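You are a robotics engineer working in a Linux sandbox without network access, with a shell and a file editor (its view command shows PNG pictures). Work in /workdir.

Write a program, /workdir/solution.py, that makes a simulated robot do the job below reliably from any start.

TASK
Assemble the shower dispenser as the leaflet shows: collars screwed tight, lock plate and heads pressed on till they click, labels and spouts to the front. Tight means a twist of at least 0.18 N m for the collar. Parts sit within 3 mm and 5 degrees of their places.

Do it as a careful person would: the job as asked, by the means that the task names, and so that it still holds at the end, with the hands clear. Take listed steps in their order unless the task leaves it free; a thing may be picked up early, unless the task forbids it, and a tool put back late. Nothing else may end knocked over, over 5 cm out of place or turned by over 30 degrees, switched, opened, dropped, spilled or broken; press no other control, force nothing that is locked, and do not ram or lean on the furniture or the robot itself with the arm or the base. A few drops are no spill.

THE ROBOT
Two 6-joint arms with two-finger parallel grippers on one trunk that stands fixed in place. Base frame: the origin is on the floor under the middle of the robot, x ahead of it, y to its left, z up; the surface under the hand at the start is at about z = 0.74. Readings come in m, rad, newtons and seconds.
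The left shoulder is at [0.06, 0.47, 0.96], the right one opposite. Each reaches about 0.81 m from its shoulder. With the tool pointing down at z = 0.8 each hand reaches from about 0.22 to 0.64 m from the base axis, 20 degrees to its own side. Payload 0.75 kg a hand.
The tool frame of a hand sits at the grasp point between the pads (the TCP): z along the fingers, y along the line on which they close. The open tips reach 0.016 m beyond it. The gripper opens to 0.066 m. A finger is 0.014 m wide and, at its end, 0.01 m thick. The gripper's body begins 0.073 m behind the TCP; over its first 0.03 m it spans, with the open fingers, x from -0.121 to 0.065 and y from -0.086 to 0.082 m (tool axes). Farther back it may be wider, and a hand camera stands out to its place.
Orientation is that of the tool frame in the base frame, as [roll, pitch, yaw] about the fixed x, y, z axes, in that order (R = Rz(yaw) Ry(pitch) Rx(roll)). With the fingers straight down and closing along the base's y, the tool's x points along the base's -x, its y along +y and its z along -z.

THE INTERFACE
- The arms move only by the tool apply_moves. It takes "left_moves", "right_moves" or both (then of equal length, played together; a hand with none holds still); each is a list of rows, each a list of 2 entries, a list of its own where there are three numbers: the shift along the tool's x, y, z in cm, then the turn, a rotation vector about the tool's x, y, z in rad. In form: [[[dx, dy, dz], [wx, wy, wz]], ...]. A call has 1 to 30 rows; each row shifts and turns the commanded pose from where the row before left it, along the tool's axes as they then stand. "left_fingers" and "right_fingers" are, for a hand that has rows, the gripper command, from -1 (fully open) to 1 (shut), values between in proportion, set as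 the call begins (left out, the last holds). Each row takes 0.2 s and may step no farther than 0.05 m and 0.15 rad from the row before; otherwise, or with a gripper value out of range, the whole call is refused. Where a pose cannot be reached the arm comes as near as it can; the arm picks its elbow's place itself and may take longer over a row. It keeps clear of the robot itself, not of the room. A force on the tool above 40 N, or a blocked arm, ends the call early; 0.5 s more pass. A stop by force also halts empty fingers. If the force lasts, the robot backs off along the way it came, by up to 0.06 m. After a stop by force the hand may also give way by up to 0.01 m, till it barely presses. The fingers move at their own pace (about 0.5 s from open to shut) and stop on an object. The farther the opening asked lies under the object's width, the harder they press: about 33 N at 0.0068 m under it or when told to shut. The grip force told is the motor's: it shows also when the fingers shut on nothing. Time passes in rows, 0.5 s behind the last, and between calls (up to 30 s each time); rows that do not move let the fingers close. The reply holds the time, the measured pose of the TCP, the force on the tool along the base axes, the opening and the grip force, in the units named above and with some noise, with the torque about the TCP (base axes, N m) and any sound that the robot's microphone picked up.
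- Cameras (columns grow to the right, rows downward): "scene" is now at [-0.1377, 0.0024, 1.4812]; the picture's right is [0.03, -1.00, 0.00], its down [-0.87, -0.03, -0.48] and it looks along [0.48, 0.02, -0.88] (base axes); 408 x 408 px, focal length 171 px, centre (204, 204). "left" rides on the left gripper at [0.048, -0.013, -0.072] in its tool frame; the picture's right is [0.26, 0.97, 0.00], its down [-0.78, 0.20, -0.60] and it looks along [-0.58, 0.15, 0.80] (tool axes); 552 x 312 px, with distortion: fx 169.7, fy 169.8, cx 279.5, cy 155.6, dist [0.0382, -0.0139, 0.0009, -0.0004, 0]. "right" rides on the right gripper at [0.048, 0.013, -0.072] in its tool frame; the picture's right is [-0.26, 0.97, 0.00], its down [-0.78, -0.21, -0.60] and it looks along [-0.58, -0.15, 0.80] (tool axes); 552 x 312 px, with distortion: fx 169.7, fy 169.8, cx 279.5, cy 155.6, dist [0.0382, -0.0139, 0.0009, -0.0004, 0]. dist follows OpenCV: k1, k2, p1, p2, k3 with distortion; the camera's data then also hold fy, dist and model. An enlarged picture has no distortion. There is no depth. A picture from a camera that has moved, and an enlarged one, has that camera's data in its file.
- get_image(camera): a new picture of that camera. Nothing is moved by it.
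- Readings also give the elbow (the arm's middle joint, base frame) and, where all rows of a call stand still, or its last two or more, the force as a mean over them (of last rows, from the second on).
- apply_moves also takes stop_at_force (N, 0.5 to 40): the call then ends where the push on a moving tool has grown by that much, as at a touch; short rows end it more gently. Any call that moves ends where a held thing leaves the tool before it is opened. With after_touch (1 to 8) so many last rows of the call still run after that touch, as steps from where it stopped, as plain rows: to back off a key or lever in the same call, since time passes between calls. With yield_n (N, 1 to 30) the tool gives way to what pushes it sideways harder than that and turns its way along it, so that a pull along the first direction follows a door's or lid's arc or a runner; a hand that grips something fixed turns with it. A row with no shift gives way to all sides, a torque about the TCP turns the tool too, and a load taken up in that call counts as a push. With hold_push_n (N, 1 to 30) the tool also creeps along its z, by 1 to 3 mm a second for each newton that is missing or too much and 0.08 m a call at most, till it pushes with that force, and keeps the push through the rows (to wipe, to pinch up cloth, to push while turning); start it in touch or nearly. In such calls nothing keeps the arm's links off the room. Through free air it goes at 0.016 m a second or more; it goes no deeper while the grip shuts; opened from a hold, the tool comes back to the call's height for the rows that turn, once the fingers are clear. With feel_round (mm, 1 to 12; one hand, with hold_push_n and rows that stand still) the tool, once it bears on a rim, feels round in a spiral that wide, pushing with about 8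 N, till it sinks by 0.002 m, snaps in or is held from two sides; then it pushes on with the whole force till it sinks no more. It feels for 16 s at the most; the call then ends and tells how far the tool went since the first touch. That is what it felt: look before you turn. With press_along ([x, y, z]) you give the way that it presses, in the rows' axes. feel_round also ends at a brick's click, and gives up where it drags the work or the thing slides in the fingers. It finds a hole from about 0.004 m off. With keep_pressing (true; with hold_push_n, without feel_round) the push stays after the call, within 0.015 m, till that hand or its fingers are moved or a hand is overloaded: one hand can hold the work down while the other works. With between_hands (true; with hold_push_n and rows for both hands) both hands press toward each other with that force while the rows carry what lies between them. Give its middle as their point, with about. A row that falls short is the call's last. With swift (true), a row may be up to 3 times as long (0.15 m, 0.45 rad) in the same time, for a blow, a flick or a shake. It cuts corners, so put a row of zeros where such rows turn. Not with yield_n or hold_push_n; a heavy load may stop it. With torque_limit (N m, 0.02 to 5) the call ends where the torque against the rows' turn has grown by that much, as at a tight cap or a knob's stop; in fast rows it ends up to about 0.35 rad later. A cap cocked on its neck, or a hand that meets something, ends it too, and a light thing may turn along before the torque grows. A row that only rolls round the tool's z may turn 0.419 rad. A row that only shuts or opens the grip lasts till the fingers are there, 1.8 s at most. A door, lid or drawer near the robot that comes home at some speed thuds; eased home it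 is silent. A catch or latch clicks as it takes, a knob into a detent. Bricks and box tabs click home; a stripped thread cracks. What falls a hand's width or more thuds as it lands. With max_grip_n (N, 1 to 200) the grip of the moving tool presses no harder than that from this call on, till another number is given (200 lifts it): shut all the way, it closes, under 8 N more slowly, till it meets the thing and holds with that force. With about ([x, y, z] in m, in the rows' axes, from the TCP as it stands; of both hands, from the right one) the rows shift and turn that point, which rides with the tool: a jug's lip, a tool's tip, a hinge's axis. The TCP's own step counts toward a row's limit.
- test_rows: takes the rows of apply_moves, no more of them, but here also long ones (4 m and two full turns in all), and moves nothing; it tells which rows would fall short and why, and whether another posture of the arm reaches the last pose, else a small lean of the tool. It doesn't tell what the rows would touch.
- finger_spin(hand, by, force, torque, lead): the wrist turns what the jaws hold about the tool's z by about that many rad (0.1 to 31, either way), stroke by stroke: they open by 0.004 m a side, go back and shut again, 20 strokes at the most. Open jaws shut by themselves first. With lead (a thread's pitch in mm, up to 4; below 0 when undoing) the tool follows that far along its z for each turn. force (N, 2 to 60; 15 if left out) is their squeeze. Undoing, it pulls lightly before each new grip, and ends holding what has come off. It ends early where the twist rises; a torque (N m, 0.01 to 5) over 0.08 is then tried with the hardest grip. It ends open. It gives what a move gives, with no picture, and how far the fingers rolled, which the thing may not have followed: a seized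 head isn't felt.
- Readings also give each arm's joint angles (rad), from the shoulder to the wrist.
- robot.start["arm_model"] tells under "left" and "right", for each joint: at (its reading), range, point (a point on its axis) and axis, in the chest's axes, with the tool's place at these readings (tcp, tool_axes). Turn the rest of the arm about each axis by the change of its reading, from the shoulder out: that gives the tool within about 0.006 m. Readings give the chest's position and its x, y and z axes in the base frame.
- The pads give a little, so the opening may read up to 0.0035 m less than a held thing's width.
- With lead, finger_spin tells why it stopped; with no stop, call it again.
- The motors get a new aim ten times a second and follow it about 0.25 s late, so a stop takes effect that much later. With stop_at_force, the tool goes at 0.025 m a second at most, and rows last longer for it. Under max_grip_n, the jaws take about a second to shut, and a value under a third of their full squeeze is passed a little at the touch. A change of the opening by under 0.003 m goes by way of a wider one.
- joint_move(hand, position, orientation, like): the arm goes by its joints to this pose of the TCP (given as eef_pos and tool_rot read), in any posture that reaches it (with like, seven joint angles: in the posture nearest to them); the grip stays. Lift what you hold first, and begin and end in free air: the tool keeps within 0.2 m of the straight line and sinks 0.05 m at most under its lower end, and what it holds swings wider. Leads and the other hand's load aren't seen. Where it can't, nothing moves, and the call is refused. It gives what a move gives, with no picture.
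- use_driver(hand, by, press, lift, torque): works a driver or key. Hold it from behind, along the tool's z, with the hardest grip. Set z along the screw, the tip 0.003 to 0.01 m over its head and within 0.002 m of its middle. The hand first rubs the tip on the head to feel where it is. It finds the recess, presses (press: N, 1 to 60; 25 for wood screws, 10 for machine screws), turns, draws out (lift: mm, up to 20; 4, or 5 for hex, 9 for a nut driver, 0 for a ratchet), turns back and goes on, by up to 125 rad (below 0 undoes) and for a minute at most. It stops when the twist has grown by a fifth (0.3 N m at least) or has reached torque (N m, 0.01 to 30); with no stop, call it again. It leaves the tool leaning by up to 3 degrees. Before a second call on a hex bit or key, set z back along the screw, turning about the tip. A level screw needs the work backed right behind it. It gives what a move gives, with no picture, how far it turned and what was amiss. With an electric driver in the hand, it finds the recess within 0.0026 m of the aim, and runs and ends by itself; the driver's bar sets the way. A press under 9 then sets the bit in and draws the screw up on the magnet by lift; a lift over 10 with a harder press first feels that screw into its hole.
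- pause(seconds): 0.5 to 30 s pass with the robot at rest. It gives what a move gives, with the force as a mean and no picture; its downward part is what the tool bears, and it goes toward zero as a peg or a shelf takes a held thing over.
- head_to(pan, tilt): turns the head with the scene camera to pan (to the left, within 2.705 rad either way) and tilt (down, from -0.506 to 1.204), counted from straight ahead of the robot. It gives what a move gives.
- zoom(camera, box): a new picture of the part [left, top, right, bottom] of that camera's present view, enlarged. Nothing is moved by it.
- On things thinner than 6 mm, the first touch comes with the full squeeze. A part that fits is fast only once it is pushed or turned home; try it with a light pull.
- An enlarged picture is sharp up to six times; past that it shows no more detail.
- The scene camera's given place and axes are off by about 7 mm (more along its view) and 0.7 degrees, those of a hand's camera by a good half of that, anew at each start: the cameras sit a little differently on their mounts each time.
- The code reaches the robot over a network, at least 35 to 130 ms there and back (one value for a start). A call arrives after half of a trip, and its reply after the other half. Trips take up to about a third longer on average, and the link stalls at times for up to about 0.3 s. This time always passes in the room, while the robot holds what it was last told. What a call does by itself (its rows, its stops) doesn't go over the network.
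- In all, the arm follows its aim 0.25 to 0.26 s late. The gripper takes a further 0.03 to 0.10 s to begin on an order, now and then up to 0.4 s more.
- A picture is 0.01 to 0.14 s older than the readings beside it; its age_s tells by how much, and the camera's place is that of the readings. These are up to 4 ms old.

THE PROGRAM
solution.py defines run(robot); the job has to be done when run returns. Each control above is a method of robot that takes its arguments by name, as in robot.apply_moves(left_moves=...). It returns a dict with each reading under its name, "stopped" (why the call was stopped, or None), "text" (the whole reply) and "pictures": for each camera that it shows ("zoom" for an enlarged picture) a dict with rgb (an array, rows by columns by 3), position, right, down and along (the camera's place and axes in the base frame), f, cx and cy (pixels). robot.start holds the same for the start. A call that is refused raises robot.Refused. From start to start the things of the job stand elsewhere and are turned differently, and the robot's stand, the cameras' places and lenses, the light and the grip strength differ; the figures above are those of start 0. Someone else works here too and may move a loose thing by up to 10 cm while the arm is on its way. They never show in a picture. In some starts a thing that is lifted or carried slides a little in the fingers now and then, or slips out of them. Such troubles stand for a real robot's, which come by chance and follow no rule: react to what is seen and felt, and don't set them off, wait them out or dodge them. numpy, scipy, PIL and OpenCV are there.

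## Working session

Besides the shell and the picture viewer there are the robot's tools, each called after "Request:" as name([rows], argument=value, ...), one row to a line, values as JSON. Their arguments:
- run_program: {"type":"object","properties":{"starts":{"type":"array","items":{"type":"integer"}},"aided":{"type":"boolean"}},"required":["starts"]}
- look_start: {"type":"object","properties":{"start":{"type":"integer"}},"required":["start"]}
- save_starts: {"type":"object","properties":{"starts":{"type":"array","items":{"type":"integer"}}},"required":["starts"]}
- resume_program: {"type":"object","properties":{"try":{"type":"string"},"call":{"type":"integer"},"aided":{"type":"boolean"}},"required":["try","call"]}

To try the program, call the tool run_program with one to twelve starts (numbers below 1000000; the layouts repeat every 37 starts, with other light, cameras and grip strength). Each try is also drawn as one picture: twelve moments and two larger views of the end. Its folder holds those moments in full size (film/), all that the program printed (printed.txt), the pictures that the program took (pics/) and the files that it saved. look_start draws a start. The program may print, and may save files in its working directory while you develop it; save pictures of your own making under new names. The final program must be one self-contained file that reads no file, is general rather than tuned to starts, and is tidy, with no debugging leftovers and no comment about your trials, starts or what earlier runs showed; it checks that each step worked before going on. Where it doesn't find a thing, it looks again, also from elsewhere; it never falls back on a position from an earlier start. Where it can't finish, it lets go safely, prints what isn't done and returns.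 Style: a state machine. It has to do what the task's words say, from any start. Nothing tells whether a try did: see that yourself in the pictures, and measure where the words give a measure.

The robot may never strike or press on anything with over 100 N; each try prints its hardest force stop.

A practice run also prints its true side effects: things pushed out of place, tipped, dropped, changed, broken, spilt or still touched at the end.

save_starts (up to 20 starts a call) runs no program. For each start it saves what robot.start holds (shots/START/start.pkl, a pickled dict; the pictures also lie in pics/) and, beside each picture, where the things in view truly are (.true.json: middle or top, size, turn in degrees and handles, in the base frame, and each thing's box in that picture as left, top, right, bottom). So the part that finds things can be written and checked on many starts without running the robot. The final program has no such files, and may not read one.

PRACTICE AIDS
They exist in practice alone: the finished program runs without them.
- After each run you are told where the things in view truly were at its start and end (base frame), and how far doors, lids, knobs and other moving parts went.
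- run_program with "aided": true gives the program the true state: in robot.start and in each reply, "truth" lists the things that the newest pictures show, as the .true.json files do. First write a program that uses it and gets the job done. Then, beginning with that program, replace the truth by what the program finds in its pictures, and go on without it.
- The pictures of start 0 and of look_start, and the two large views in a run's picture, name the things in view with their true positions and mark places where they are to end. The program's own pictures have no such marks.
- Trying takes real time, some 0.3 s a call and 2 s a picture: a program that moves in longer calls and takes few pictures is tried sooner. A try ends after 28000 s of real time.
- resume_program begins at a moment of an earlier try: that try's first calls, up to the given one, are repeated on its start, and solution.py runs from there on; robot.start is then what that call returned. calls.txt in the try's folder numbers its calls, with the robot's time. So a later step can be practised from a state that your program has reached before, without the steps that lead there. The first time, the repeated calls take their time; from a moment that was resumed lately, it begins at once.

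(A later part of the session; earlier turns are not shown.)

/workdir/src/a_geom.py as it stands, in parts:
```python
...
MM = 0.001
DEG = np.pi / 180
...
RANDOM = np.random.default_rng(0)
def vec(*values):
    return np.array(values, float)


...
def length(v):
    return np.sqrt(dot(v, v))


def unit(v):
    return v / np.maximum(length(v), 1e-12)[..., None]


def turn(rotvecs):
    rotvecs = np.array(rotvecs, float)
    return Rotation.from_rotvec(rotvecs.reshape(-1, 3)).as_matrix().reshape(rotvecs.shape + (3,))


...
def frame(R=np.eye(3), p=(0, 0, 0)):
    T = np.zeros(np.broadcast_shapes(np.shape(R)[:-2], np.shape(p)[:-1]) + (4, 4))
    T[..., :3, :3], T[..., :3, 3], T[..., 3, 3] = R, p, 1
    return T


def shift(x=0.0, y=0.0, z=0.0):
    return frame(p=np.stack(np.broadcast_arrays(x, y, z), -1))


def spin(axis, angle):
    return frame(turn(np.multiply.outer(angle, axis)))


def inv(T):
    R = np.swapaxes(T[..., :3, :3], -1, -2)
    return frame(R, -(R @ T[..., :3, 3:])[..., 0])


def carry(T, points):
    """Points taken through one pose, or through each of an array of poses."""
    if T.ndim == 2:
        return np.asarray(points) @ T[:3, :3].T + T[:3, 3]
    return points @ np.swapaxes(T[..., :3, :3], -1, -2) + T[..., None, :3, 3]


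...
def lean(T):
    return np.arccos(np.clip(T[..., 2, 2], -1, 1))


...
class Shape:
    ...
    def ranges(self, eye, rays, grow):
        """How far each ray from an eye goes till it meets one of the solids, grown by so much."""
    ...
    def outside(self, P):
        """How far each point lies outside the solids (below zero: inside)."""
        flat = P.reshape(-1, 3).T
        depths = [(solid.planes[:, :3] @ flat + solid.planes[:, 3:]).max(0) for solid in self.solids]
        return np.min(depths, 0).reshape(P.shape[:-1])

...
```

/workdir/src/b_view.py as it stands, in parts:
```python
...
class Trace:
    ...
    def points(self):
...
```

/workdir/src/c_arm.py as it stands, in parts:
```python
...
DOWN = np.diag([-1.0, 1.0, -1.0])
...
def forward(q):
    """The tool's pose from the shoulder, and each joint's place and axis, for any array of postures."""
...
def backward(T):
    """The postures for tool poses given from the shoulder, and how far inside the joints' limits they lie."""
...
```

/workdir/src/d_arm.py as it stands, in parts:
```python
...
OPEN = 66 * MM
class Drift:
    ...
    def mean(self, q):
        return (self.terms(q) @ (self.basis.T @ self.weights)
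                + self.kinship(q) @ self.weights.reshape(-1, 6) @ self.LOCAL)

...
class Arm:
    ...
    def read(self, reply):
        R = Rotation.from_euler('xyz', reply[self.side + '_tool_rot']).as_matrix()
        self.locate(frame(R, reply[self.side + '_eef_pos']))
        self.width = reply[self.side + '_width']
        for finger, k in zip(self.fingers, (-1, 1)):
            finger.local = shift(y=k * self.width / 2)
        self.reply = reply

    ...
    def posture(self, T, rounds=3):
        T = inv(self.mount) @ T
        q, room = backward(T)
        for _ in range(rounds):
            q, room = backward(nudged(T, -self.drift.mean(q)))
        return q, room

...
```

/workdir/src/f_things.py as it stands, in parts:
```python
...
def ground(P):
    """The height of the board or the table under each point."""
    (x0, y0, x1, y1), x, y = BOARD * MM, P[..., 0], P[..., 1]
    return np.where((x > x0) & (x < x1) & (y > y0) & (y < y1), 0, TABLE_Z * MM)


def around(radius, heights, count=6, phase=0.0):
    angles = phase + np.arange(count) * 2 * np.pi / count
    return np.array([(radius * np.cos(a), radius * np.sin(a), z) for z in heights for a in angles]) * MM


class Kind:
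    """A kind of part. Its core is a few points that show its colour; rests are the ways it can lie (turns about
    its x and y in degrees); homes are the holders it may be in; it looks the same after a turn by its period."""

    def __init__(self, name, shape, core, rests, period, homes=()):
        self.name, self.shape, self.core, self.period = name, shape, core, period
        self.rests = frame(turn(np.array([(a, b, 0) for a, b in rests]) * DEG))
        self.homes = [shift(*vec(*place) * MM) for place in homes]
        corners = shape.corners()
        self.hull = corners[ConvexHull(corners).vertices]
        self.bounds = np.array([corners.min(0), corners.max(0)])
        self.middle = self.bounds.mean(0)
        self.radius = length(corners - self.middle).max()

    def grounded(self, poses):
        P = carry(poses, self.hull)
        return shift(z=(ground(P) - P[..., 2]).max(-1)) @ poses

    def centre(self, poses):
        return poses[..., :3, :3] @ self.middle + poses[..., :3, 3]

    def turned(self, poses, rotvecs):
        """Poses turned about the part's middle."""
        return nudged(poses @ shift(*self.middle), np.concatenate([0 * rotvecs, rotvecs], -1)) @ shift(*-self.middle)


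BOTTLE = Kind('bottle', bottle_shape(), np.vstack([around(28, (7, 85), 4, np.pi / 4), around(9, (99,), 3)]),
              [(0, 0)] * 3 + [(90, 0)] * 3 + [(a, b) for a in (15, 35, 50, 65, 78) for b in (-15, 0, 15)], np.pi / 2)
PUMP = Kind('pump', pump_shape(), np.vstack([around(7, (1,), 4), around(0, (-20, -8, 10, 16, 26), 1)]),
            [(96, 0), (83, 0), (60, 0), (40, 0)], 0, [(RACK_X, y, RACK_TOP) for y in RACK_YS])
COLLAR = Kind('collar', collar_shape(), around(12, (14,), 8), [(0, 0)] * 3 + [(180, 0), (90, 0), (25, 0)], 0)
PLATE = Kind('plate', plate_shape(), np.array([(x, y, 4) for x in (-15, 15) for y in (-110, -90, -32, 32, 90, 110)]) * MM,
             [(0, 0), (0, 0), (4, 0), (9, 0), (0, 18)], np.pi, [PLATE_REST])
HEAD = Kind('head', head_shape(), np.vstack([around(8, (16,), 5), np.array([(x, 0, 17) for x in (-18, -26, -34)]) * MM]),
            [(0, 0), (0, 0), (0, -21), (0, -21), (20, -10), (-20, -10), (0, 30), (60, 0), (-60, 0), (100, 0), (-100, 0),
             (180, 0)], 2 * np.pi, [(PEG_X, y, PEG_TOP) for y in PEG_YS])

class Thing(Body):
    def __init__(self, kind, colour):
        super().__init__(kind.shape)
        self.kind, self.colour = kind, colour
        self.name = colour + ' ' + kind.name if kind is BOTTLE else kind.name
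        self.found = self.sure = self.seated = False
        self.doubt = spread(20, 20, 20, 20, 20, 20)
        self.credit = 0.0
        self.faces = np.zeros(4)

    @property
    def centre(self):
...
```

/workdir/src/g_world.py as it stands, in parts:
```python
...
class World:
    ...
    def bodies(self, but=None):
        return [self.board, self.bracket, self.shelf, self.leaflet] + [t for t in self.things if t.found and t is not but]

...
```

View /workdir/start0/pics/000_scene.png

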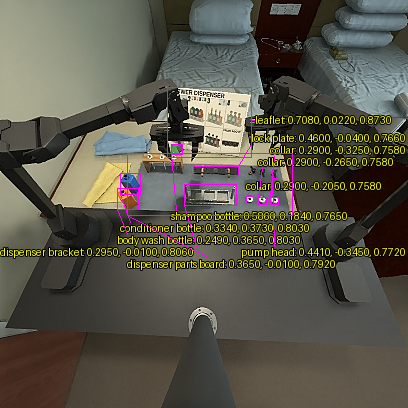

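```bash
cd /workdir && cat exp.py; python lay.py | head -150; ls runs v; python -c "
import pickle
d=pickle.load(open('runs/012_start37/log.pkl','rb'))
for t in d['truth']: print(t)
"
```

```text
def run(robot):
    rng=np.random.default_rng(1); LOG=[]; S=[]
    truth={}
    def note(r):
        for t in r.get('truth',[]): truth[(t['name'],tuple(np.round(t['centre'],2)))]=t
    note(robot.start)
    B=np.array([t for t in truth.values() if t['name']=='dispenser bracket'][0]['centre'])*[1,1,0]+[0,0,.75]
    arms={h:Arm(robot,h) for h in('left','right')}
    def go(a,T):
        g,m=a.posture(T)
        if m<0.05: return False
        n=int(np.abs(g-a.q).sum()/0.2)+1
        a.follow([a.q+(g-a.q)*(i+1)/n for i in range(n)]); return True
    def pic(cam,box=None,a=None,tag=''):
        r=robot.get_image(camera=cam) if box is None else robot.zoom(camera=cam,box=[int(x) for x in box])
        note(r); p=r['pictures'][cam if box is None else 'zoom']
        LOG.append(dict(cam=cam,tag=tag,pic=p,read=None if a is None else {k:v for k,v in a.reply.items() if k not in('pictures','truth')})); return p
    for a in arms.values(): go(a,ori([.2,a.sign*.58,1.12],a.sign*20))
    robot.head_to(pan=0.0,tilt=0.9)
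    v=View(pic('scene',tag='full')); pic('scene',[112,112,296,296],tag='half')
    for x0,x1 in((-110,130),(120,360)):
        for y0,y1 in((-410,-130),(-140,140),(130,420)):
            P=np.array([[x,y,z] for x in(x0,x1) for y in(y0,y1) for z in(0,60)])*MM+B
            uv=v.pixels(carry(inv(v.told),P)); c=(uv.min(0)+uv.max(0))/2; h=max(34,(uv.max(0)-uv.min(0)).max()/2)
            pic('scene',np.r_[c-h,c+h],tag='tile')
    for h,spots in(('left',(((.12,.27,.24),-20,0),((.07,.08,.2),-60,0),((.27,.3,.26),10,-15))),('right',(((.13,-.27,.16),20,0),((.03,-.15,.19),70,0),((.1,-.05,.2),20,-20)))):
        a=arms[h]
        for k,(p,yaw,tilt) in enumerate(spots):
            p=B+p; p[0]=min(p[0],.58); T=ori(p,yaw,tilt)
            while a.posture(T)[1]<0.15: T[:2,3]+=0.01*unit(a.shoulder[:2,3]-T[:2,3])
            go(a,T)
            for i in range(7):
                S.append((h,k,i,np.r_[a.miss(T)])); a.follow([a.posture(T)[0]])
            pic(h,a=a,tag='look')
            if k==0:
                pic(h,[160,80,400,216],a=a,tag='own'); a.call([STILL]*3,16*MM); pic(h,[160,80,400,216],a=a,tag='own'); a.call([STILL]*2,OPEN)
        go(a,ori([.2,a.sign*.58,1.12],a.sign*20))
    pickle.dump(dict(log=LOG,settle=S,B=B,truth=list(truth.values()),start={k:v for k,v in robot.start.items() if k!='pictures'}),open('log.pkl','wb'))
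== 0 bracket [0.295, -0.01, 0.806] -90.0 L [0.2735, 0.0939, 1.0574] R [0.3683, -0.196, 1.0245] n 16
     body wash bottle (0.249, 0.365, 0.803) rel [-0.046, 0.375] 38.0 0 
     conditioner bottle (0.334, 0.373, 0.803) rel [0.039, 0.383] 80.0 0 
     leaflet [0.413, 0.032] -98.0
     pump head (0.478, -0.24, 0.758) rel [0.183, -0.23] 104.0 21 
     shampoo bottle (0.586, 0.184, 0.765) rel [0.291, 0.194] -156.0 90 
== 1 bracket [0.345, -0.06, 0.806] -90.0 L [0.3443, 0.0727, 1.0365] R [0.3327, -0.2535, 1.0959] n 15
     body wash bottle (0.267, 0.232, 0.803) rel [-0.078, 0.292] 12.0 0 
     collar (0.327, -0.317, 0.758) rel [-0.018, -0.257] 38.0 0 
     conditioner bottle (0.44, 0.076, 0.803) rel [0.095, 0.136] 80.0 0 
     shampoo bottle (0.329, 0.112, 0.803) rel [-0.016, 0.172] 126.0 0 
== 2 bracket [0.345, 0.09, 0.806] -90.0 L [0.3585, 0.2909, 1.065] R [0.3437, -0.0797, 1.0215] n 15
     body wash bottle (0.628, 0.292, 0.765) rel [0.283, 0.202] -60.0 90 
     conditioner bottle (0.261, 0.049, 0.803) rel [-0.084, -0.041] -44.0 0 
     shampoo bottle (0.49, 0.471, 0.803) rel [0.145, 0.381] 96.0 0 
== 3 bracket [0.395, -0.06, 0.806] -90.0 L [0.273, 0.6281, 1.0019] R [0.348, -0.2305, 1.0503] n 13
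     body wash bottle (0.389, 0.236, 0.803) rel [-0.006, 0.296] 40.0 0 
     collar (0.377, -0.254, 0.758) rel [-0.018, -0.194] -82.0 0 
     conditioner bottle (0.506, 0.134, 0.803) rel [0.111, 0.194] -11.0 0 
     pump head (0.56, -0.412, 0.76) rel [0.165, -0.352] -70.0 0 
     shampoo bottle (0.7, 0.247, 0.765) rel [0.305, 0.307] 119.0 90 
     yellow cloth (0.469, 0.465, 0.746) rel [0.074, 0.525] None None {'name': 'yellow cloth', 'centre': [0.469, 0.465, 0.746], 'corners': [[0.61, 0.383, 0.743], [0.602, 0.51, 0.745], [0.34, 0.55, 0.756], [0.361, 0.361, 0.743]], 'top_z': 0.759, 'box': [563, 46, 598, 123]}
== 4 bracket [0.295, 0.09, 0.806] -90.0 L [0.3089, 0.173, 1.0574] R [0.3468, -0.0593, 1.0284] n 16
     body wash bottle (0.265, 0.452, 0.803) rel [-0.03, 0.362] -136.0 0 
     collar (0.31, -0.102, 0.758) rel [0.015, -0.192] 122.0 0 
     conditioner bottle (0.408, 0.424, 0.803) rel [0.113, 0.334] 109.0 0 
     leaflet [0.38, 0.048] -83.0
     shampoo bottle (0.37, 0.267, 0.803) rel [0.075, 0.177] 155.0 0 
== 5 bracket [0.395, 0.04, 0.806] -90.0 L [0.3168, 0.1565, 1.0287] R [0.2731, -0.0929, 1.0654] n 15
     body wash bottle (0.349, 0.391, 0.803) rel [-0.046, 0.351] -69.0 0 
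     collar (0.375, -0.163, 0.758) rel [-0.02, -0.203] -63.0 0 
     collar (0.394, -0.225, 0.758) rel [-0.001, -0.265] -100.0 0 
     conditioner bottle (0.48, 0.335, 0.803) rel [0.085, 0.295] 137.0 0 
     shampoo bottle (0.334, 0.243, 0.803) rel [-0.061, 0.203] 171.0 0 
== 6 bracket [0.395, 0.09, 0.806] -90.0 L [0.3703, 0.2708, 1.0666] R [0.3483, -0.0501, 1.0122] n 15
     body wash bottle (0.668, 0.258, 0.777) rel [0.273, 0.168] -178.0 75 
     collar (0.372, -0.163, 0.758) rel [-0.023, -0.253] 120.0 0 
     collar (0.378, -0.106, 0.758) rel [-0.017, -0.196] -176.0 0 
     conditioner bottle (0.479, -0.029, 0.803) rel [0.084, -0.119] 81.0 0 
     shampoo bottle (0.501, 0.301, 0.803) rel [0.106, 0.211] 142.0 0 
== 7 bracket [0.395, -0.01, 0.806] -90.0 L [0.3142, 0.1617, 1.0523] R [0.3171, -0.1554, 1.0549] n 15
     body wash bottle (0.376, 0.166, 0.803) rel [-0.019, 0.176] 43.0 0 
     collar (0.371, -0.258, 0.758) rel [-0.024, -0.248] 151.0 0 
     conditioner bottle (0.475, 0.189, 0.803) rel [0.08, 0.199] 130.0 0 
     pump head (0.555, -0.273, 0.761) rel [0.16, -0.263] 77.0 13 
     shampoo bottle (0.443, 0.345, 0.803) rel [0.048, 0.355] 104.0 0 
== 8 bracket [0.395, 0.09, 0.806] -90.0 L [0.2748, 0.7603, 0.9911] R [0.3444, -0.0728, 0.968] n 14
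     body wash bottle (0.358, 0.37, 0.803) rel [-0.037, 0.28] -50.0 0 
     collar (0.402, -0.236, 0.758) rel [0.007, -0.326] 87.0 0 
     conditioner bottle (0.671, 0.112, 0.772) rel [0.276, 0.022] 89.0 82 
     pump head (0.548, -0.176, 0.762) rel [0.153, -0.266] 117.0 8 
     shampoo bottle (0.486, 0.35, 0.803) rel [0.091, 0.26] 162.0 0 
     yellow cloth (0.469, 0.615, 0.746) rel [0.074, 0.525] None None {'name': 'yellow cloth', 'centre': [0.469, 0.615, 0.746], 'corners': [[0.61, 0.533, 0.743], [0.602, 0.66, 0.745], [0.34, 0.7, 0.756], [0.361, 0.511, 0.743]], 'top_z': 0.759}
== 9 bracket [0.295, -0.06, 0.806] -90.0 L [0.3463, 0.0624, 1.0038] R [0.3036, -0.181, 1.0696] n 16
     body wash bottle (0.557, 0.222, 0.797) rel [0.262, 0.282] 154.0 15 
     collar (0.275, -0.36, 0.758) rel [-0.02, -0.3] 89.0 0 
     conditioner bottle (0.392, 0.099, 0.803) rel [0.097, 0.159] -119.0 0 
     leaflet [0.381, -0.069] -96.0
     shampoo bottle (0.31, 0.112, 0.803) rel [0.015, 0.172] 114.0 0 
== 10 bracket [0.295, -0.01, 0.806] -90.0 L [0.336, 0.1088, 1.0505] R [0.3075, -0.1742, 1.0827] n 15
     body wash bottle (0.445, 0.368, 0.803) rel [0.15, 0.378] 116.0 0 
     conditioner bottle (0.348, 0.158, 0.803) rel [0.053, 0.168] 123.0 0 
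     shampoo bottle (0.336, 0.237, 0.803) rel [0.041, 0.247] 110.0 0 
== 11 bracket [0.395, 0.14, 0.806] -90.0 L [0.2506, 0.7777, 1.0009] R [0.2835, -0.0508, 1.0633] n 13
     body wash bottle (0.712, 0.43, 0.765) rel [0.317, 0.29] 164.0 90 
     conditioner bottle (0.494, 0.391, 0.803) rel [0.099, 0.251] -54.0 0 
     pump head (0.535, -0.081, 0.76) rel [0.14, -0.221] 22.0 0 
     pump head (0.551, -0.223, 0.76) rel [0.156, -0.363] -17.0 95 
     shampoo bottle (0.416, 0.347, 0.803) rel [0.021, 0.207] 76.0 0 
     yellow cloth (0.469, 0.665, 0.746) rel [0.074, 0.525] None None {'name': 'yellow cloth', 'centre': [0.469, 0.665, 0.746], 'corners': [[0.61, 0.583, 0.743], [0.602, 0.71, 0.745], [0.34, 0.75, 0.756], [0.361, 0.561, 0.743]], 'top_z': 0.759, 'box': [561, 52, 598, 123]}
== 12 bracket [0.345, 0.09, 0.806] -90.0 L [0.4293, 0.3225, 1.0159] R [0.344, -0.0761, 0.9963] n 16
     body wash bottle (0.338, 0.261, 0.803) rel [-0.007, 0.171] -128.0 0 
     collar (0.339, -0.237, 0.758) rel [-0.006, -0.327] -130.0 0 
     collar (0.359, -0.154, 0.758) rel [0.014, -0.244] -96.0 0 
     conditioner bottle (0.42, 0.353, 0.803) rel [0.075, 0.263] 59.0 0 
     leaflet [0.419, 0.015] -89.0
     pump head (0.492, -0.128, 0.76) rel [0.147, -0.218] 148.0 0 
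     shampoo bottle (0.33, 0.405, 0.803) rel [-0.015, 0.315] -14.0 0 
     yellow cloth (0.419, 0.615, 0.746) rel [0.074, 0.525] None None {'name': 'yellow cloth', 'centre': [0.419, 0.615, 0.746], 'corners': [[0.56, 0.533, 0.743], [0.552, 0.66, 0.745], [0.29, 0.7, 0.756], [0.311, 0.511, 0.743]], 'top_z': 0.759, 'box': [550, 16, 596, 110]}
== 13 bracket [0.395, -0.06, 0.806] -90.0 L [0.2786, 0.6192, 0.9975] R [0.259, -0.128, 1.0881] n 15
     body wash bottle (0.47, 0.03, 0.803) rel [0.075, 0.09] 173.0 0 
     collar (0.401, -0.258, 0.758) rel [0.006, -0.198] 24.0 0 
     conditioner bottle (0.479, 0.196, 0.803) rel [0.084, 0.256] -64.0 0 
     shampoo bottle (0.335, 0.146, 0.803) rel [-0.06, 0.206] 17.0 0 
     yellow cloth (0.469, 0.465, 0.746) rel [0.074, 0.525] None None {'name': 'yellow cloth', 'centre': [0.469, 0.465, 0.746], 'corners': [[0.61, 0.383, 0.743], [0.602, 0.51, 0.745], [0.34, 0.55, 0.756], [0.361, 0.361, 0.743]], 'top_z': 0.759, 'box': [509, 12, 599, 135]}
== 14 bracket [0.445, 0.09, 0.806] -90.0 L [0.2787, 0.761, 1.0723] R [0.2856, -0.038, 1.0577] n 14
     body wash bottle (0.368, 0.465, 0.803) rel [-0.077, 0.375] 118.0 0 
     conditioner bottle (0.551, 0.268, 0.803) rel [0.106, 0.178] -147.0 0 
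     shampoo bottle (0.525, 0.389, 0.803) rel [0.08, 0.299] 111.0 0 
     yellow cloth (0.519, 0.615, 0.746) rel [0.074, 0.525] None None {'name': 'yellow cloth', 'centre': [0.519, 0.615, 0.746], 'corners': [[0.66, 0.533, 0.743], [0.652, 0.66, 0.745], [0.39, 0.7, 0.756], [0.411, 0.511, 0.743]], 'top_z': 0.759, 'box': [530, 62, 598, 127]}
== 15 bracket [0.395, -0.01, 0.806] -90.0 L [0.2533, 0.653, 1.0781] R [0.3156, -0.1588, 1.0577] n 13
     body wash bottle (0.605, 0.363, 0.803) rel [0.21, 0.373] 66.0 0 
     conditioner bottle (0.318, 0.181, 0.803) rel [-0.077, 0.191] -19.0 0 
     pump head (0.571, -0.361, 0.758) rel [0.176, -0.351] 106.0 24 
     shampoo bottle (0.324, 0.338, 0.803) rel [-0.071, 0.348] 29.0 0 
     yellow cloth (0.469, 0.515, 0.746) rel [0.074, 0.525] None None {'name': 'yellow cloth', 'centre': [0.469, 0.515, 0.746], 'corners': [[0.61, 0.433, 0.743], [0.602, 0.56, 0.745], [0.34, 0.6, 0.756], [0.361, 0.411, 0.743]], 'top_z': 0.759, 'box': [571, 29, 591, 86]}
== 16 bracket [0.345, 0.04, 0.806] -90.0 L [0.3264, 0.1343, 1.0125] R [0.3288, -0.126, 1.014] n 16
     body wash bottle (0.437, 0.307, 0.803) rel [0.092, 0.267] -177.0 0 
     conditioner bottle (0.435, -0.081, 0.803) rel [0.09, -0.121] -31.0 0 
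     leaflet [0.386, 0.05] -97.0
     pump head (0.474, -0.186, 0.76) rel [0.129, -0.226] -104.0 0 
     shampoo bottle (0.262, 0.153, 0.803) rel [-0.083, 0.113] -85.0 0 
== 17 bracket [0.295, 0.14, 0.806] -90.0 L [0.357, 0.2849, 1.0076] R [0.2883, -0.0167, 1.0464] n 16
     body wash bottle (0.385, 0.297, 0.803) rel [0.09, 0.157] 69.0 0 
     collar (0.275, -0.12, 0.758) rel [-0.02, -0.26] -98.0 0 
     collar (0.276, -0.191, 0.758) rel [-0.019, -0.331] 134.0 0 
     conditioner bottle (0.391, 0.214, 0.803) rel [0.096, 0.074] 7.0 0 
     leaflet [0.414, -0.011] -78.0
     pump head (0.44, -0.205, 0.76) rel [0.145, -0.345] -153.0 0 
     shampoo bottle (0.586, 0.398, 0.765) rel [0.291, 0.258] 3.0 90 
== 18 bracket [0.245, 0.04, 0.806] -90.0 L [0.3514, 0.226, 1.0776] R [0.3271, -0.1307, 0.995] n 16
     body wash bottle (0.548, 0.294, 0.765) rel [0.303, 0.254] -128.0 90 
     conditioner bottle (0.239, 0.216, 0.803) rel [-0.006, 0.176] -3.0 0 
     leaflet [0.418, -0.069] -98.0
     pump head (0.41, -0.303, 0.762) rel [0.165, -0.343] 127.0 9 
     pump head (0.417, -0.171, 0.76) rel [0.172, -0.211] 0.0 0 
     shampoo bottle (0.339, 0.306, 0.803) rel [0.094, 0.266] 2.0 0 
== 19 bracket [0.395, -0.01, 0.806] -90.0 L [0.3367, 0.7046, 1.0294] R [0.3297, -0.1253, 1.0456] n 15
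     body wash bottle (0.659, 0.252, 0.793) rel [0.264, 0.262] -119.0 0 
     conditioner bottle (0.486, -0.16, 0.803) rel [0.091, -0.15] -136.0 0 
     shampoo bottle (0.494, 0.174, 0.803) rel [0.099, 0.184] 161.0 0 
     yellow cloth (0.469, 0.515, 0.746) rel [0.074, 0.525] None None {'name': 'yellow cloth', 'centre': [0.469, 0.515, 0.746], 'corners': [[0.61, 0.433, 0.743], [0.602, 0.56, 0.745], [0.34, 0.6, 0.756], [0.361, 0.411, 0.743]], 'top_z': 0.759, 'box': [568, 45, 596, 108]}
== 20 bracket [0.395, 0.09, 0.806] -90.0 L [0.3325, 0.2532, 1.0605] R [0.3478, -0.0543, 0.9676] n 15
     body wash bottle (0.554, 0.464, 0.803) rel [0.159, 0.374] 101.0 0 
     collar (0.383, -0.218, 0.758) rel [-0.012, -0.308] -74.0 0 
     conditioner bottle (0.465, 0.386, 0.803) rel [0.07, 0.296] 126.0 0 
     shampoo bottle (0.347, 0.404, 0.803) rel [-0.048, 0.314] -23.0 0 
== 21 bracket [0.395, -0.06, 0.806] -90.0 L [0.281, 0.6188, 1.0768] R [0.3616, -0.2083, 1.0299] n 15
     body wash bottle (0.359, 0.248, 0.803) rel [-0.036, 0.308] 99.0 0 
     collar (0.4, -0.308, 0.758) rel [0.005, -0.248] -146.0 0 
     conditioner bottle (0.5, 0.104, 0.803) rel [0.105, 0.164] 175.0 0 
     shampoo bottle (0.666, 0.107, 0.784) rel [0.271, 0.167] 104.0 64 
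     yellow cloth (0.469, 0.465, 0.746) rel [0.074, 0.525] None None {'name': 'yellow cloth', 'centre': [0.469, 0.465, 0.746], 'corners': [[0.61, 0.383, 0.743], [0.602, 0.51, 0.745], [0.34, 0.55, 0.756], [0.361, 0.361, 0.743]], 'top_z': 0.759, 'box': [554, 7, 594, 100]}
== 22 bracket [0.395, 0.14, 0.806] -90.0 L [0.387, 0.2766, 1.041] R [0.3452, -0.0693, 0.9678] n 15
     body wash bottle (0.458, 0.375, 0.803) rel [0.063, 0.235] 38.0 0 
     conditioner bottle (0.363, 0.321, 0.803) rel [-0.032, 0.181] -86.0 0 
     shampoo bottle (0.485, 0.209, 0.803) rel [0.09, 0.069] 166.0 0 
== 23 bracket [0.295, -0.01, 0.806] -90.0 L [0.3382, 0.1015, 1.0189] R [0.2633, -0.1181, 1.0714] n 15
     body wash bottle (0.233, 0.33, 0.803) rel [-0.062, 0.34] 73.0 0 
     conditioner bottle (0.37, 0.234, 0.803) rel [0.075, 0.244] 108.0 0 
     leaflet [0.395, 0.041] -103.0
     shampoo bottle (0.378, 0.115, 0.803) rel [0.083, 0.125] 172.0 0 
== 24 bracket [0.295, 0.14, 0.806] -90.0 L [0.372, 0.3015, 1.0252] R [0.3485, -0.0478, 0.9672] n 16
     body wash bottle (0.518, 0.451, 0.803) rel [0.223, 0.311] -174.0 0 
     collar (0.288, -0.184, 0.758) rel [-0.007, -0.324] -18.0 0 
     conditioner bottle (0.373, 0.138, 0.803) rel [0.078, -0.002] -100.0 0 
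     leaflet [0.405, 0.001] -81.0
     pump head (0.436, -0.204, 0.758) rel [0.141, -0.344] -139.0 24 
     shampoo bottle (0.338, 0.41, 0.803) rel [0.043, 0.27] 25.0 0 
== 25 bracket [0.295, 0.04, 0.806] -90.0 L [0.4131, 0.2792, 1.0361] R [0.336, -0.1056, 1.0237] n 16
runs:
002_start1
004_start0
005_start0
006_start0
006_start20
007_start0
008_start0
009_start1
009_start4
010_start1
011_start1
012_start37
012_start38
012_start39
012_start40
013_start43
013_start45
013_start46
013_start48
013_start52
013_start54
013_start55
013_start58
013_start61
013_start64
013_start65
013_start70

v:
a.png
b.png
c.png
t10.png
t11.png
t13.png
t14.png
t16.png
t17.png
t19.png
t21.png
t23.png
t24.png
t26.png
t28.png
t30.png
t32.png
t34.png
t36.png
t37.png
t39.png
t41.png
t43.png
t7.png
t9.png
{'name': 'shampoo bottle', 'centre': [0.586, 0.184, 0.765], 'size': [0.05, 0.05, 0.106], 'yaw': -156.0, 'tilt': 90, 'foot_top_z': [0.74, 0.79]}
{'name': 'pump', 'centre': [0.465, 0.29, 0.816], 'size': [0.023, 0.023, 0.12], 'yaw': -90.0, 'tilt': 0, 'foot_top_z': [0.756, 0.876]}
{'name': 'conditioner bottle', 'centre': [0.334, 0.373, 0.803], 'size': [0.05, 0.05, 0.106], 'yaw': 80.0, 'tilt': 0, 'foot_top_z': [0.75, 0.856]}
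{'name': 'pump', 'centre': [0.465, 0.23, 0.816], 'size': [0.023, 0.023, 0.12], 'yaw': -90.0, 'tilt': 0, 'foot_top_z': [0.756, 0.876]}
{'name': 'body wash bottle', 'centre': [0.249, 0.365, 0.803], 'size': [0.05, 0.05, 0.106], 'yaw': 38.0, 'tilt': 0, 'foot_top_z': [0.75, 0.856]}
{'name': 'pump', 'centre': [0.465, 0.17, 0.816], 'size': [0.023, 0.023, 0.12], 'yaw': -90.0, 'tilt': 0, 'foot_top_z': [0.756, 0.876]}
{'name': 'collar', 'centre': [0.29, -0.205, 0.758], 'size': [0.032, 0.03, 0.016], 'yaw': -90.0, 'tilt': 0, 'foot_top_z': [0.75, 0.766]}
{'name': 'pump head', 'centre': [0.478, -0.24, 0.758], 'size': [0.025, 0.053, 0.021], 'yaw': 104.0, 'tilt': 21, 'foot_top_z': [0.738, 0.777]}
{'name': 'collar', 'centre': [0.29, -0.265, 0.758], 'size': [0.032, 0.03, 0.016], 'yaw': -90.0, 'tilt': 0, 'foot_top_z': [0.75, 0.766]}
{'name': 'pump head', 'centre': [0.441, -0.285, 0.772], 'size': [0.025, 0.053, 0.021], 'yaw': -90.0, 'tilt': 0, 'foot_top_z': [0.762, 0.783]}
{'name': 'collar', 'centre': [0.29, -0.325, 0.758], 'size': [0.032, 0.03, 0.016], 'yaw': -90.0, 'tilt': 0, 'foot_top_z': [0.75, 0.766]}
{'name': 'pump head', 'centre': [0.441, -0.345, 0.772], 'size': [0.025, 0.053, 0.021], 'yaw': -90.0, 'tilt': 0, 'foot_top_z': [0.762, 0.783]}
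{'name': 'lock plate', 'centre': [0.46, -0.04, 0.766], 'size': [0.238, 0.046, 0.005], 'yaw': -90.0, 'tilt': 0, 'foot_top_z': [0.764, 0.769]}
{'name': 'dispenser bracket', 'centre': [0.295, -0.01, 0.806], 'size': [0.24, 0.07, 0.112], 'yaw': -90.0, 'tilt': 0, 'foot_top_z': [0.75, 0.862]}
{'name': 'dispenser parts board', 'centre': [0.365, -0.01, 0.792], 'size': [0.78, 0.31, 0.104], 'yaw': -90.0, 'tilt': 0, 'foot_top_z': [0.74, 0.844]}
{'name': 'leaflet', 'centre': [0.708, 0.022, 0.873], 'size': [0.42, 0.193, 0.265], 'yaw': -98.0, 'tilt': 0, 'foot_top_z': [0.74, 1.005]}
{'name': 'yellow cloth', 'centre': [0.369, 0.515, 0.746], 'corners': [[0.51, 0.433, 0.743], [0.502, 0.56, 0.745], [0.24, 0.6, 0.756], [0.261, 0.411, 0.743]], 'top_z': 0.759}
{'name': 'blue towel', 'centre': [0.643, 0.517, 0.75], 'corners': [[0.757, 0.641, 0.756], [0.55, 0.647, 0.751], [0.592, 0.356, 0.76], [0.692, 0.351, 0.755]], 'top_z': 0.769}Exception ignored on flushing sys.stdout:
BrokenPipeError: [Errno 32] Broken pipe
```

```bash
cd /workdir && cat > .gitignore <<'E'
runs/
shots/
v/
*.pkl
pics/
start0/
prof
__pycache__/
.config/
E
cat > src/h_plan.py <<'E'
# ---------------------------------------------------------------- where there is room for a hand, and ways to get there


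def hand_points():
    """Points on the gripper's skin (mm), each with the way it moves as the fingers open."""
    rows = []
    for z, side in product((16, 9, 1, -9, -21, -34, -53, -73), (-1, 1)):
        half, thick = (np.interp(z, (-75, -34, 16), sizes) for sizes in ((30, 16.7, 6.5), (50, 22, 8)))
        rows += [(x, side * y, z, side) for x, y in ((-half, 1), (half, 1), (-half, thick), (0, thick), (half, thick))]
    bulk = [*product((-38, -13, 13, 38), np.linspace(-86, 86, 9), (-73,)),
            *product((-38, 38), np.linspace(-86, 86, 5), (-100, -125)), *product((0,), (-86, 86), (-100, -125)),
            *product((45, 65), (-30, 0, 30), (-65, -90)), *product((-62, -83, -104, -125), (-22, 22), (-92,)),
            *product((-125,), (-22, 22), (-120, -148, -175)), *(around(45, (-150, -185, -220, -245), 8) / MM)]
    table = np.array(rows + [(*point, 0) for point in bulk])
    return table[:, :3] * MM, table[:, 3]


HAND_POINTS, HAND_SIDES = hand_points()
NEVER = 1e3


def tightness(gaps, least, ample):
    """Nothing where the smallest gap is ample (mm), 1 where it is the least allowed, and beyond that NEVER."""
    lack = (ample - gaps.min(-1) / MM) / (ample - least)
    return np.where(lack > 1, NEVER, np.maximum(lack, 0) ** 2)


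class Room:
    """The solids that stand in the way."""

    def __init__(self, bodies):
        self.solids = []
        for body in bodies:
            pose, pad = body.pose, 0 if getattr(body, 'sure', True) else 5 * MM
            for solid in body.shape.solids:
                corners, normals = carry(pose, solid.corners), solid.planes[:, :3] @ pose[:3, :3].T
                if corners[:, 2].max() > 1 * MM:
                    planes = np.c_[normals, solid.planes[:, 3] - normals @ pose[:3, 3] - pad].astype(np.float32)
                    self.solids.append((corners.min(0), corners.max(0), planes))

    def gaps(self, P, most=35 * MM, dip=0.0):
        """How far each point is from the solids and from the ground, which counts as lower by the dip."""
        flat = np.ascontiguousarray(P.reshape(-1, 3).T, np.float32)
        gaps = np.minimum(flat[2] - ground(flat.T) + dip, most)
        for low, high, planes in self.solids:
            near = np.flatnonzero((flat[1] > low[1] - most) & (flat[1] < high[1] + most) & (flat[2] < high[2] + most))
            near = near[np.abs(flat[0, near] - (low[0] + high[0]) / 2) < (high[0] - low[0]) / 2 + most]
            gaps[near] = np.minimum(gaps[near], (planes[:, :3] @ flat[:, near] + planes[:, 3:]).max(0))
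        return gaps.reshape(P.shape[:-1])

    def hand_gaps(self, arm, tools, q, widths):
        """The gaps at the fingers, and at the rest of the hand and the forearm."""
        finger = HAND_SIDES != 0
        local = HAND_POINTS[finger] + np.multiply.outer(np.multiply.outer(widths, HAND_SIDES[finger] / 2), Y)
        elbow, wrist = np.moveaxis(carry(arm.mount, forward(q)[1][:, 2:4]), 1, 0)
        forearm = elbow[:, None] + np.linspace(0, 1, 7)[:, None] * (wrist - elbow)[:, None]
        return (self.gaps(carry(tools, local), dip=8 * MM),
                np.c_[self.gaps(carry(tools, HAND_POINTS[~finger])), self.gaps(forearm, 80 * MM) - 45 * MM])

    def strain(self, arm, tools, widths):
        """What speaks against each of many poses of the tool: its reach, its tilt and how close things are."""
        shape, tools = tools.shape[:-2], tools.reshape(-1, 4, 4)
        widths = np.broadcast_to(widths, shape).ravel()
        costs, tilt = np.full(len(tools), NEVER), np.pi - lean(tools)
        hopeful = np.flatnonzero((tilt < 100 * DEG) & (backward(inv(arm.mount) @ tools)[1] > -0.2))
        for chunk in np.array_split(hopeful, len(hopeful) // 3000 + 1):
            q, play = arm.posture(tools[chunk], 1)
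            chunk, q, play = chunk[play > 0.1], q[play > 0.1], play[play > 0.1]
            fingers, bulk = self.hand_gaps(arm, tools[chunk], q, widths[chunk])
            costs[chunk] = (np.maximum((0.5 - play) / 0.35, 0) ** 2 + (tilt[chunk] / (55 * DEG)) ** 2
                            + 1.5 * tightness(fingers, 1.5, 9) + 1.5 * tightness(bulk, 6, 28))
        return costs.reshape(shape)

    def route(self, arm, goal, load=None):
        """Postures that lead to a goal posture over all that is in the way, or None."""
        def raised(q, height, pull):
            pose = arm.pose(q)
            inward = unit((arm.mount[:3, 3] - pose[:3, 3]) * (1, 1, 0))
            q, play = arm.posture(frame(p=max(height - pose[2, 3], 0) * Z + pull * inward) @ pose, 1)
            return q if play > 0.02 else None

        def gaps_along(path):
            tools = arm.pose(path)
            parts = list(self.hand_gaps(arm, tools, path, np.full(len(path), arm.width)))
            if load is not None:
                parts.append(self.gaps(carry(tools @ load.local, load.kind.skin)))
            return np.min([part.min(1) for part in parts], 0)

        best, least = None, NEVER
        ends = gaps_along(np.array([arm.q, goal]))
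        for height, pull in product((0, 0.12, 0.16, 0.2, 0.24, 0.29, 0.35, 0.42), (0, 0.04, 0.1)):
            vias = [raised(q, height, pull) for q in (arm.q, goal)]
            if any(via is None for via in vias):
                continue
            knots, path = [arm.q, *vias, goal], []
            for a, b in zip(knots, knots[1:]):
                n = int(np.abs(b - a) @ vec(0.6, 0.6, 0.45, 0.2, 0.25, 0.12) / 0.015) + 1
                path.append(a + (b - a) * np.arange(1, n + 1)[:, None] / n)
            path = np.vstack(path)
            gaps, place = gaps_along(path), arm.pose(path)[:, :3, 3]
            aside = [length(place[:, :2] - place[k, :2]) + 0.1 * np.abs(place[:, 2] - place[k, 2]) for k in (0, -1)]
            aside[0] += 0.1 * np.abs(path - arm.q)[:, 3:].max(1)
            aside[1] += 0.1 * np.abs(path - goal)[:, 3:].max(1)
            wanted = np.minimum(np.minimum(ends[0] + 0.5 * aside[0], ends[1] + 0.5 * aside[1]), 30 * MM)
            cost = 0.02 * len(path) + 2 * pull + 400 * max(0, (wanted - gaps).max())
            if gaps.min() > min(*ends, 8 * MM) - 2 * MM and cost < least:
                best, least = path, cost
        return best


# ---------------------------------------------------------------- grasps, and moves from grasp to release


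class Grasps:
    """The ways to hold a kind of part. Each family gives the pinched point (mm), the width there, the turns about
    the part's z and about the closing line (degrees), how far beyond the TCP the point lies, and a cost."""

    def __init__(self, twins, back, *families):
        self.twins = spin(Z, np.arange(twins) * 2 * np.pi / twins)
        self.back = back * MM
        poses, rows = [], []
        for point, width, yaws, tilts, depth, cost in families:
            for yaw, tilt in product(yaws, tilts):
                poses.append(shift(*vec(*point) * MM) @ spin(Z, yaw * DEG) @ frame(DOWN) @ spin(Y, tilt * DEG) @ shift(z=-depth * MM))
                rows.append((width * MM, cost))
        self.poses, (self.widths, self.costs) = np.array(poses), np.array(rows).T
        self.openings = np.minimum(self.widths + 17 * MM, OPEN)


def fan(most, step):
    return np.arange(-most, most + 1, step)


QUARTERS = (0, 90, 180, 270)
BOTTLE.grasps = Grasps(1, 65, ((0, 0, 70), 50, QUARTERS, fan(90, 10), 0, 0), ((0, 0, 48), 50, QUARTERS, fan(110, 10), 3, 0.5),
                       ((0, 0, 102), 23.8, range(0, 360, 30), fan(30, 15), 7, 1.2))
PUMP.grasps = Grasps(24, 45, ((0, 0, 13), 12, (0,), fan(90, 10), 8, 0))
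COLLAR.grasps = Grasps(24, 45, ((0, 0, 11), 32, (0,), (0,), 8, 0), ((0, 0, 11), 32, (0,), fan(90, 10), 8, 0.4))
PLATE.grasps = Grasps(2, 45, ((0, 0, 2.5), 46, (90,), fan(30, 10), 8, 0))
HEAD.grasps = Grasps(1, 45, ((0, 0, 15), 24.6, (0, 180), fan(70, 10), 7, 0),
                     ((0, 0, 15), 24.6, (-40, -20, 20, 40, 140, 160, 200, 220), fan(40, 10), 7, 0.3))


def holding(room, arm, kind, poses, rise):
    """For each pose of a part and each grasp: the cost of coming to it or leaving it, open-handed along the
    fingers and laden straight from above, and the turn of the part that makes it least."""
    grasps = kind.grasps
    tools = poses[:, None, None] @ grasps.twins[:, None] @ grasps.poses
    costs = room.strain(arm, tools, grasps.openings)
    for others, widths in ((tools @ shift(z=-grasps.back / 2), grasps.openings), (tools @ shift(z=-grasps.back), grasps.openings),
                           (shift(z=rise) @ tools, grasps.widths)):
        live = costs < NEVER
        costs[live] = np.maximum(costs[live], room.strain(arm, others[live], np.broadcast_to(widths, live.shape)[live]))
        turned = backward(inv(arm.mount) @ others[live])[0] - backward(inv(arm.mount) @ tools[live])[0]
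        costs[live] += NEVER * (np.abs(turned).max(-1, initial=0) > 1.0)
    return costs.min(1), costs.argmin(1)


class Move:
    """One part taken by one arm with one grasp to a goal: to its seat, or to a spot where it is taken afresh."""

    def __init__(self, cost, arm, thing, grasp, twin, goal, seat=None):
        grasps = thing.kind.grasps
        self.cost, self.arm, self.thing, self.goal, self.seat = cost, arm, thing, goal, seat
        self.grasp = grasps.twins[twin] @ grasps.poses[grasp]
        self.goal = goal @ inv(grasps.twins[twin])
        self.width, self.opening = grasps.widths[grasp], grasps.openings[grasp]


def rise_from(thing):
    """How far a part has to be lifted straight up to come free."""
    held = any(length(thing.pose[:3, 3] - home[:3, 3]) < 10 * MM for home in thing.kind.homes)
    return 100 * MM if thing.kind is PUMP and held else 30 * MM


def direct_move(world, thing, seats):
    """The cheapest single move of a part to one of the seats."""
    room, kind, moves = Room(world.bodies(but=thing)), thing.kind, []
    for arm in world.arms:
        (taking,), (twins,) = holding(room, arm, kind, thing.pose[None], rise_from(thing))
        placing, turns = holding(room, arm, kind, np.array([seat.pose for seat in seats]), seats[0].hover)
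        costs = taking + placing + kind.grasps.costs + thing.mishaps.get(arm, 0)
        s, g = np.unravel_index(costs.argmin(), costs.shape)
        moves.append(Move(costs[s, g], arm, thing, g, twins[g], seats[s].pose @ kind.grasps.twins[turns[s, g]], seats[s]))
    return min(moves, key=lambda move: move.cost)


def free_spots(room, kind, count=7):
    """Places on the board, well apart, with the most room around them."""
    spots = np.array([(x, y, 0) for x in range(-30, 171, 10) for y in range(-330, 331, 10)]) * MM
    space = room.gaps(spots[:, None] + np.outer((5, 30, 60, 90), Z) * MM, 120 * MM, 1.0).min(1)
    chosen = []
    while len(chosen) < count and space.max() > min(kind.radius, 40 * MM) + 5 * MM:
        chosen.append(spots[space.argmax()])
        space[length(spots - chosen[-1]) < 55 * MM] = 0
    return np.array(chosen).reshape(-1, 3)


def staged_move(world, thing, seats):
    """The first of the cheapest two or three moves that take a part to a seat by way of free spots."""
    room, kind, grasps = Room(world.bodies(but=thing)), thing.kind, thing.kind.grasps
    stages = frame(p=free_spots(room, kind))[:, None, None] @ spin(Z, np.arange(0, 360, 20) * DEG)[:, None] @ kind.stands
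    stages = kind.grounded(stages.reshape(-1, 4, 4))
    stages = stages[room.gaps(carry(stages, kind.skin), dip=1.0).min(1, initial=1) > 12 * MM]
    if not len(stages):
        return None
    goals = np.array([seat.pose for seat in seats])
    staying, turns = (np.array(part) for part in zip(*[holding(room, arm, kind, stages, 30 * MM) for arm in world.arms]))
    taking, twins = (np.array(part) for part in zip(*[holding(room, arm, kind, thing.pose[None], rise_from(thing))
                                                      for arm in world.arms]))
    onward = np.array([holding(room, arm, kind, goals, seats[0].hover)[0].min(0, keepdims=True) for arm in world.arms])
    for _ in range(2):
        left = (staying + onward + grasps.costs).min((0, 2))[:, None] + 2.0
        onward = np.minimum(onward, (staying + left).min(1, keepdims=True))
    costs = taking + grasps.costs + staying + left + np.reshape([thing.mishaps.get(arm, 0) for arm in world.arms], (2, 1, 1))
    a, s, g = np.unravel_index(costs.argmin(), costs.shape)
    return Move(costs[a, s, g], world.arms[a], thing, g, twins[a, 0, g], stages[s] @ grasps.twins[turns[a, s, g]])


def viewpoint(world, arms, points, facing=None, shun=()):
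    """An arm and a pose of its tool from which its camera sees the points well (and, if given, from a side)."""
    room, middle, options = Room(world.bodies()), points.mean(0), []
    blockers = [body for body in world.bodies() if body.shape.outside(carry(inv(body.pose), middle)) > 3 * MM]
    for arm in arms:
        n = 1500
        turns = spin(Z, RANDOM.uniform(-np.pi, np.pi, n)) @ frame(turn(RANDOM.normal(0, (0.1, 0.25, 0), (n, 3))) @ DOWN)
        tools = frame(p=middle) @ turns @ shift(RANDOM.uniform(0.03, 0.14, n), 0, -RANDOM.uniform(0.08, 0.2, n))
        eyes = (tools @ arm.camera.local)[:, :3, 3]
        sight = eyes - middle
        costs = room.strain(arm, tools, OPEN) + 4 * length(sight) + 0.1 * np.abs(arm.posture(tools, 1)[0] - arm.q).sum(1)
        if facing is not None:
            costs += np.where(unit(sight) @ facing < 0.3, NEVER, 4 * np.maximum(0.65 - unit(sight) @ facing, 0))
        for eye in shun:
            costs += 3 * np.exp(-(length(eyes - eye) / 0.08) ** 2)
        for k in np.argsort(costs)[:25]:
            if costs[k] < NEVER:
                hidden = np.mean(ranges(blockers, eyes[k], unit(points - eyes[k])) < length(points - eyes[k]))
                fingers = room.hand_gaps(arm, tools[k][None], arm.posture(tools[k][None])[0], vec(OPEN))[0]
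                options.append((costs[k] + 6 * hidden + tightness(fingers[0], 12, 30), arm, tools[k]))
    cost, arm, tool = min(options, key=lambda option: option[0], default=(NEVER, None, None))
    return (arm, tool) if cost < 8 else (None, None)
E
python - <<'E'
import re
s=open('/workdir/src/f_things.py').read()
s=s.replace('''    its x and y in degrees); homes are the holders it may be in; it looks the same after a turn by its period."""

    def __init__(self, name, shape, core, rests, period, homes=()):''','''    its x and y in degrees), stands those in which it can be set down; homes are the holders it may be in; it
    looks the same after a turn by its period."""

    def __init__(self, name, shape, core, rests, stands, period, homes=()):''')
s=s.replace('''        self.rests = frame(turn(np.array([(a, b, 0) for a, b in rests]) * DEG))
''','''        self.rests, self.stands = (frame(turn(np.array([(a, b, 0) for a, b in turns]) * DEG)) for turns in (rests, stands))
''')
s=s.replace('''        self.bounds = np''','''        self.skin = np.vstack([self.hull[::len(self.hull) // 16 + 1], shape.table[::len(shape.table) // 40, :3]])
        self.bounds = np''')
s=s.replace('''for b in (-15, 0, 15)], np.pi / 2)''','''for b in (-15, 0, 15)],
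              [(0, 0), (90, 0), (-90, 0), (0, 90), (0, -90)], np.pi / 2)''')
s=s.replace('''(40, 0)], 0, [(RACK_X''','''(40, 0)], [(96, 0)], 0, [(RACK_X''')
s=s.replace('''8), [(0, 0)] * 3 + [(180, 0), (90, 0), (25, 0)], 0)''','''8),
              [(0, 0)] * 3 + [(180, 0), (90, 0), (25, 0)], [(0, 0), (90, 0)], 0)''')
s=s.replace('''(0, 18)], np.pi,''','''(0, 18)], [(0, 0)], np.pi,''')
s=s.replace('''(180, 0)], 2 * np.pi,''','''(180, 0)], [(0, -10)], 2 * np.pi,''')
s=s.replace('''        self.faces = np.zeros(4)
''','''        self.faces = np.zeros(4)
        self.mishaps = {}
''')
open('/workdir/src/f_things.py','w').write(s)
E
git add -A >/dev/null 2>&1; git commit -qm "layers" ; python -c "
from dev import *
print(len(HAND_POINTS),[(k.name,len(k.grasps.poses),len(k.skin)) for k in (BOTTLE,PUMP,COLLAR,PLATE,HEAD)])"
```

```text
198 [('bottle', 228, 52), ('pump', 19, 56), ('collar', 20, 58), ('plate', 7, 49), ('head', 102, 56)]bash: git: command not found
```

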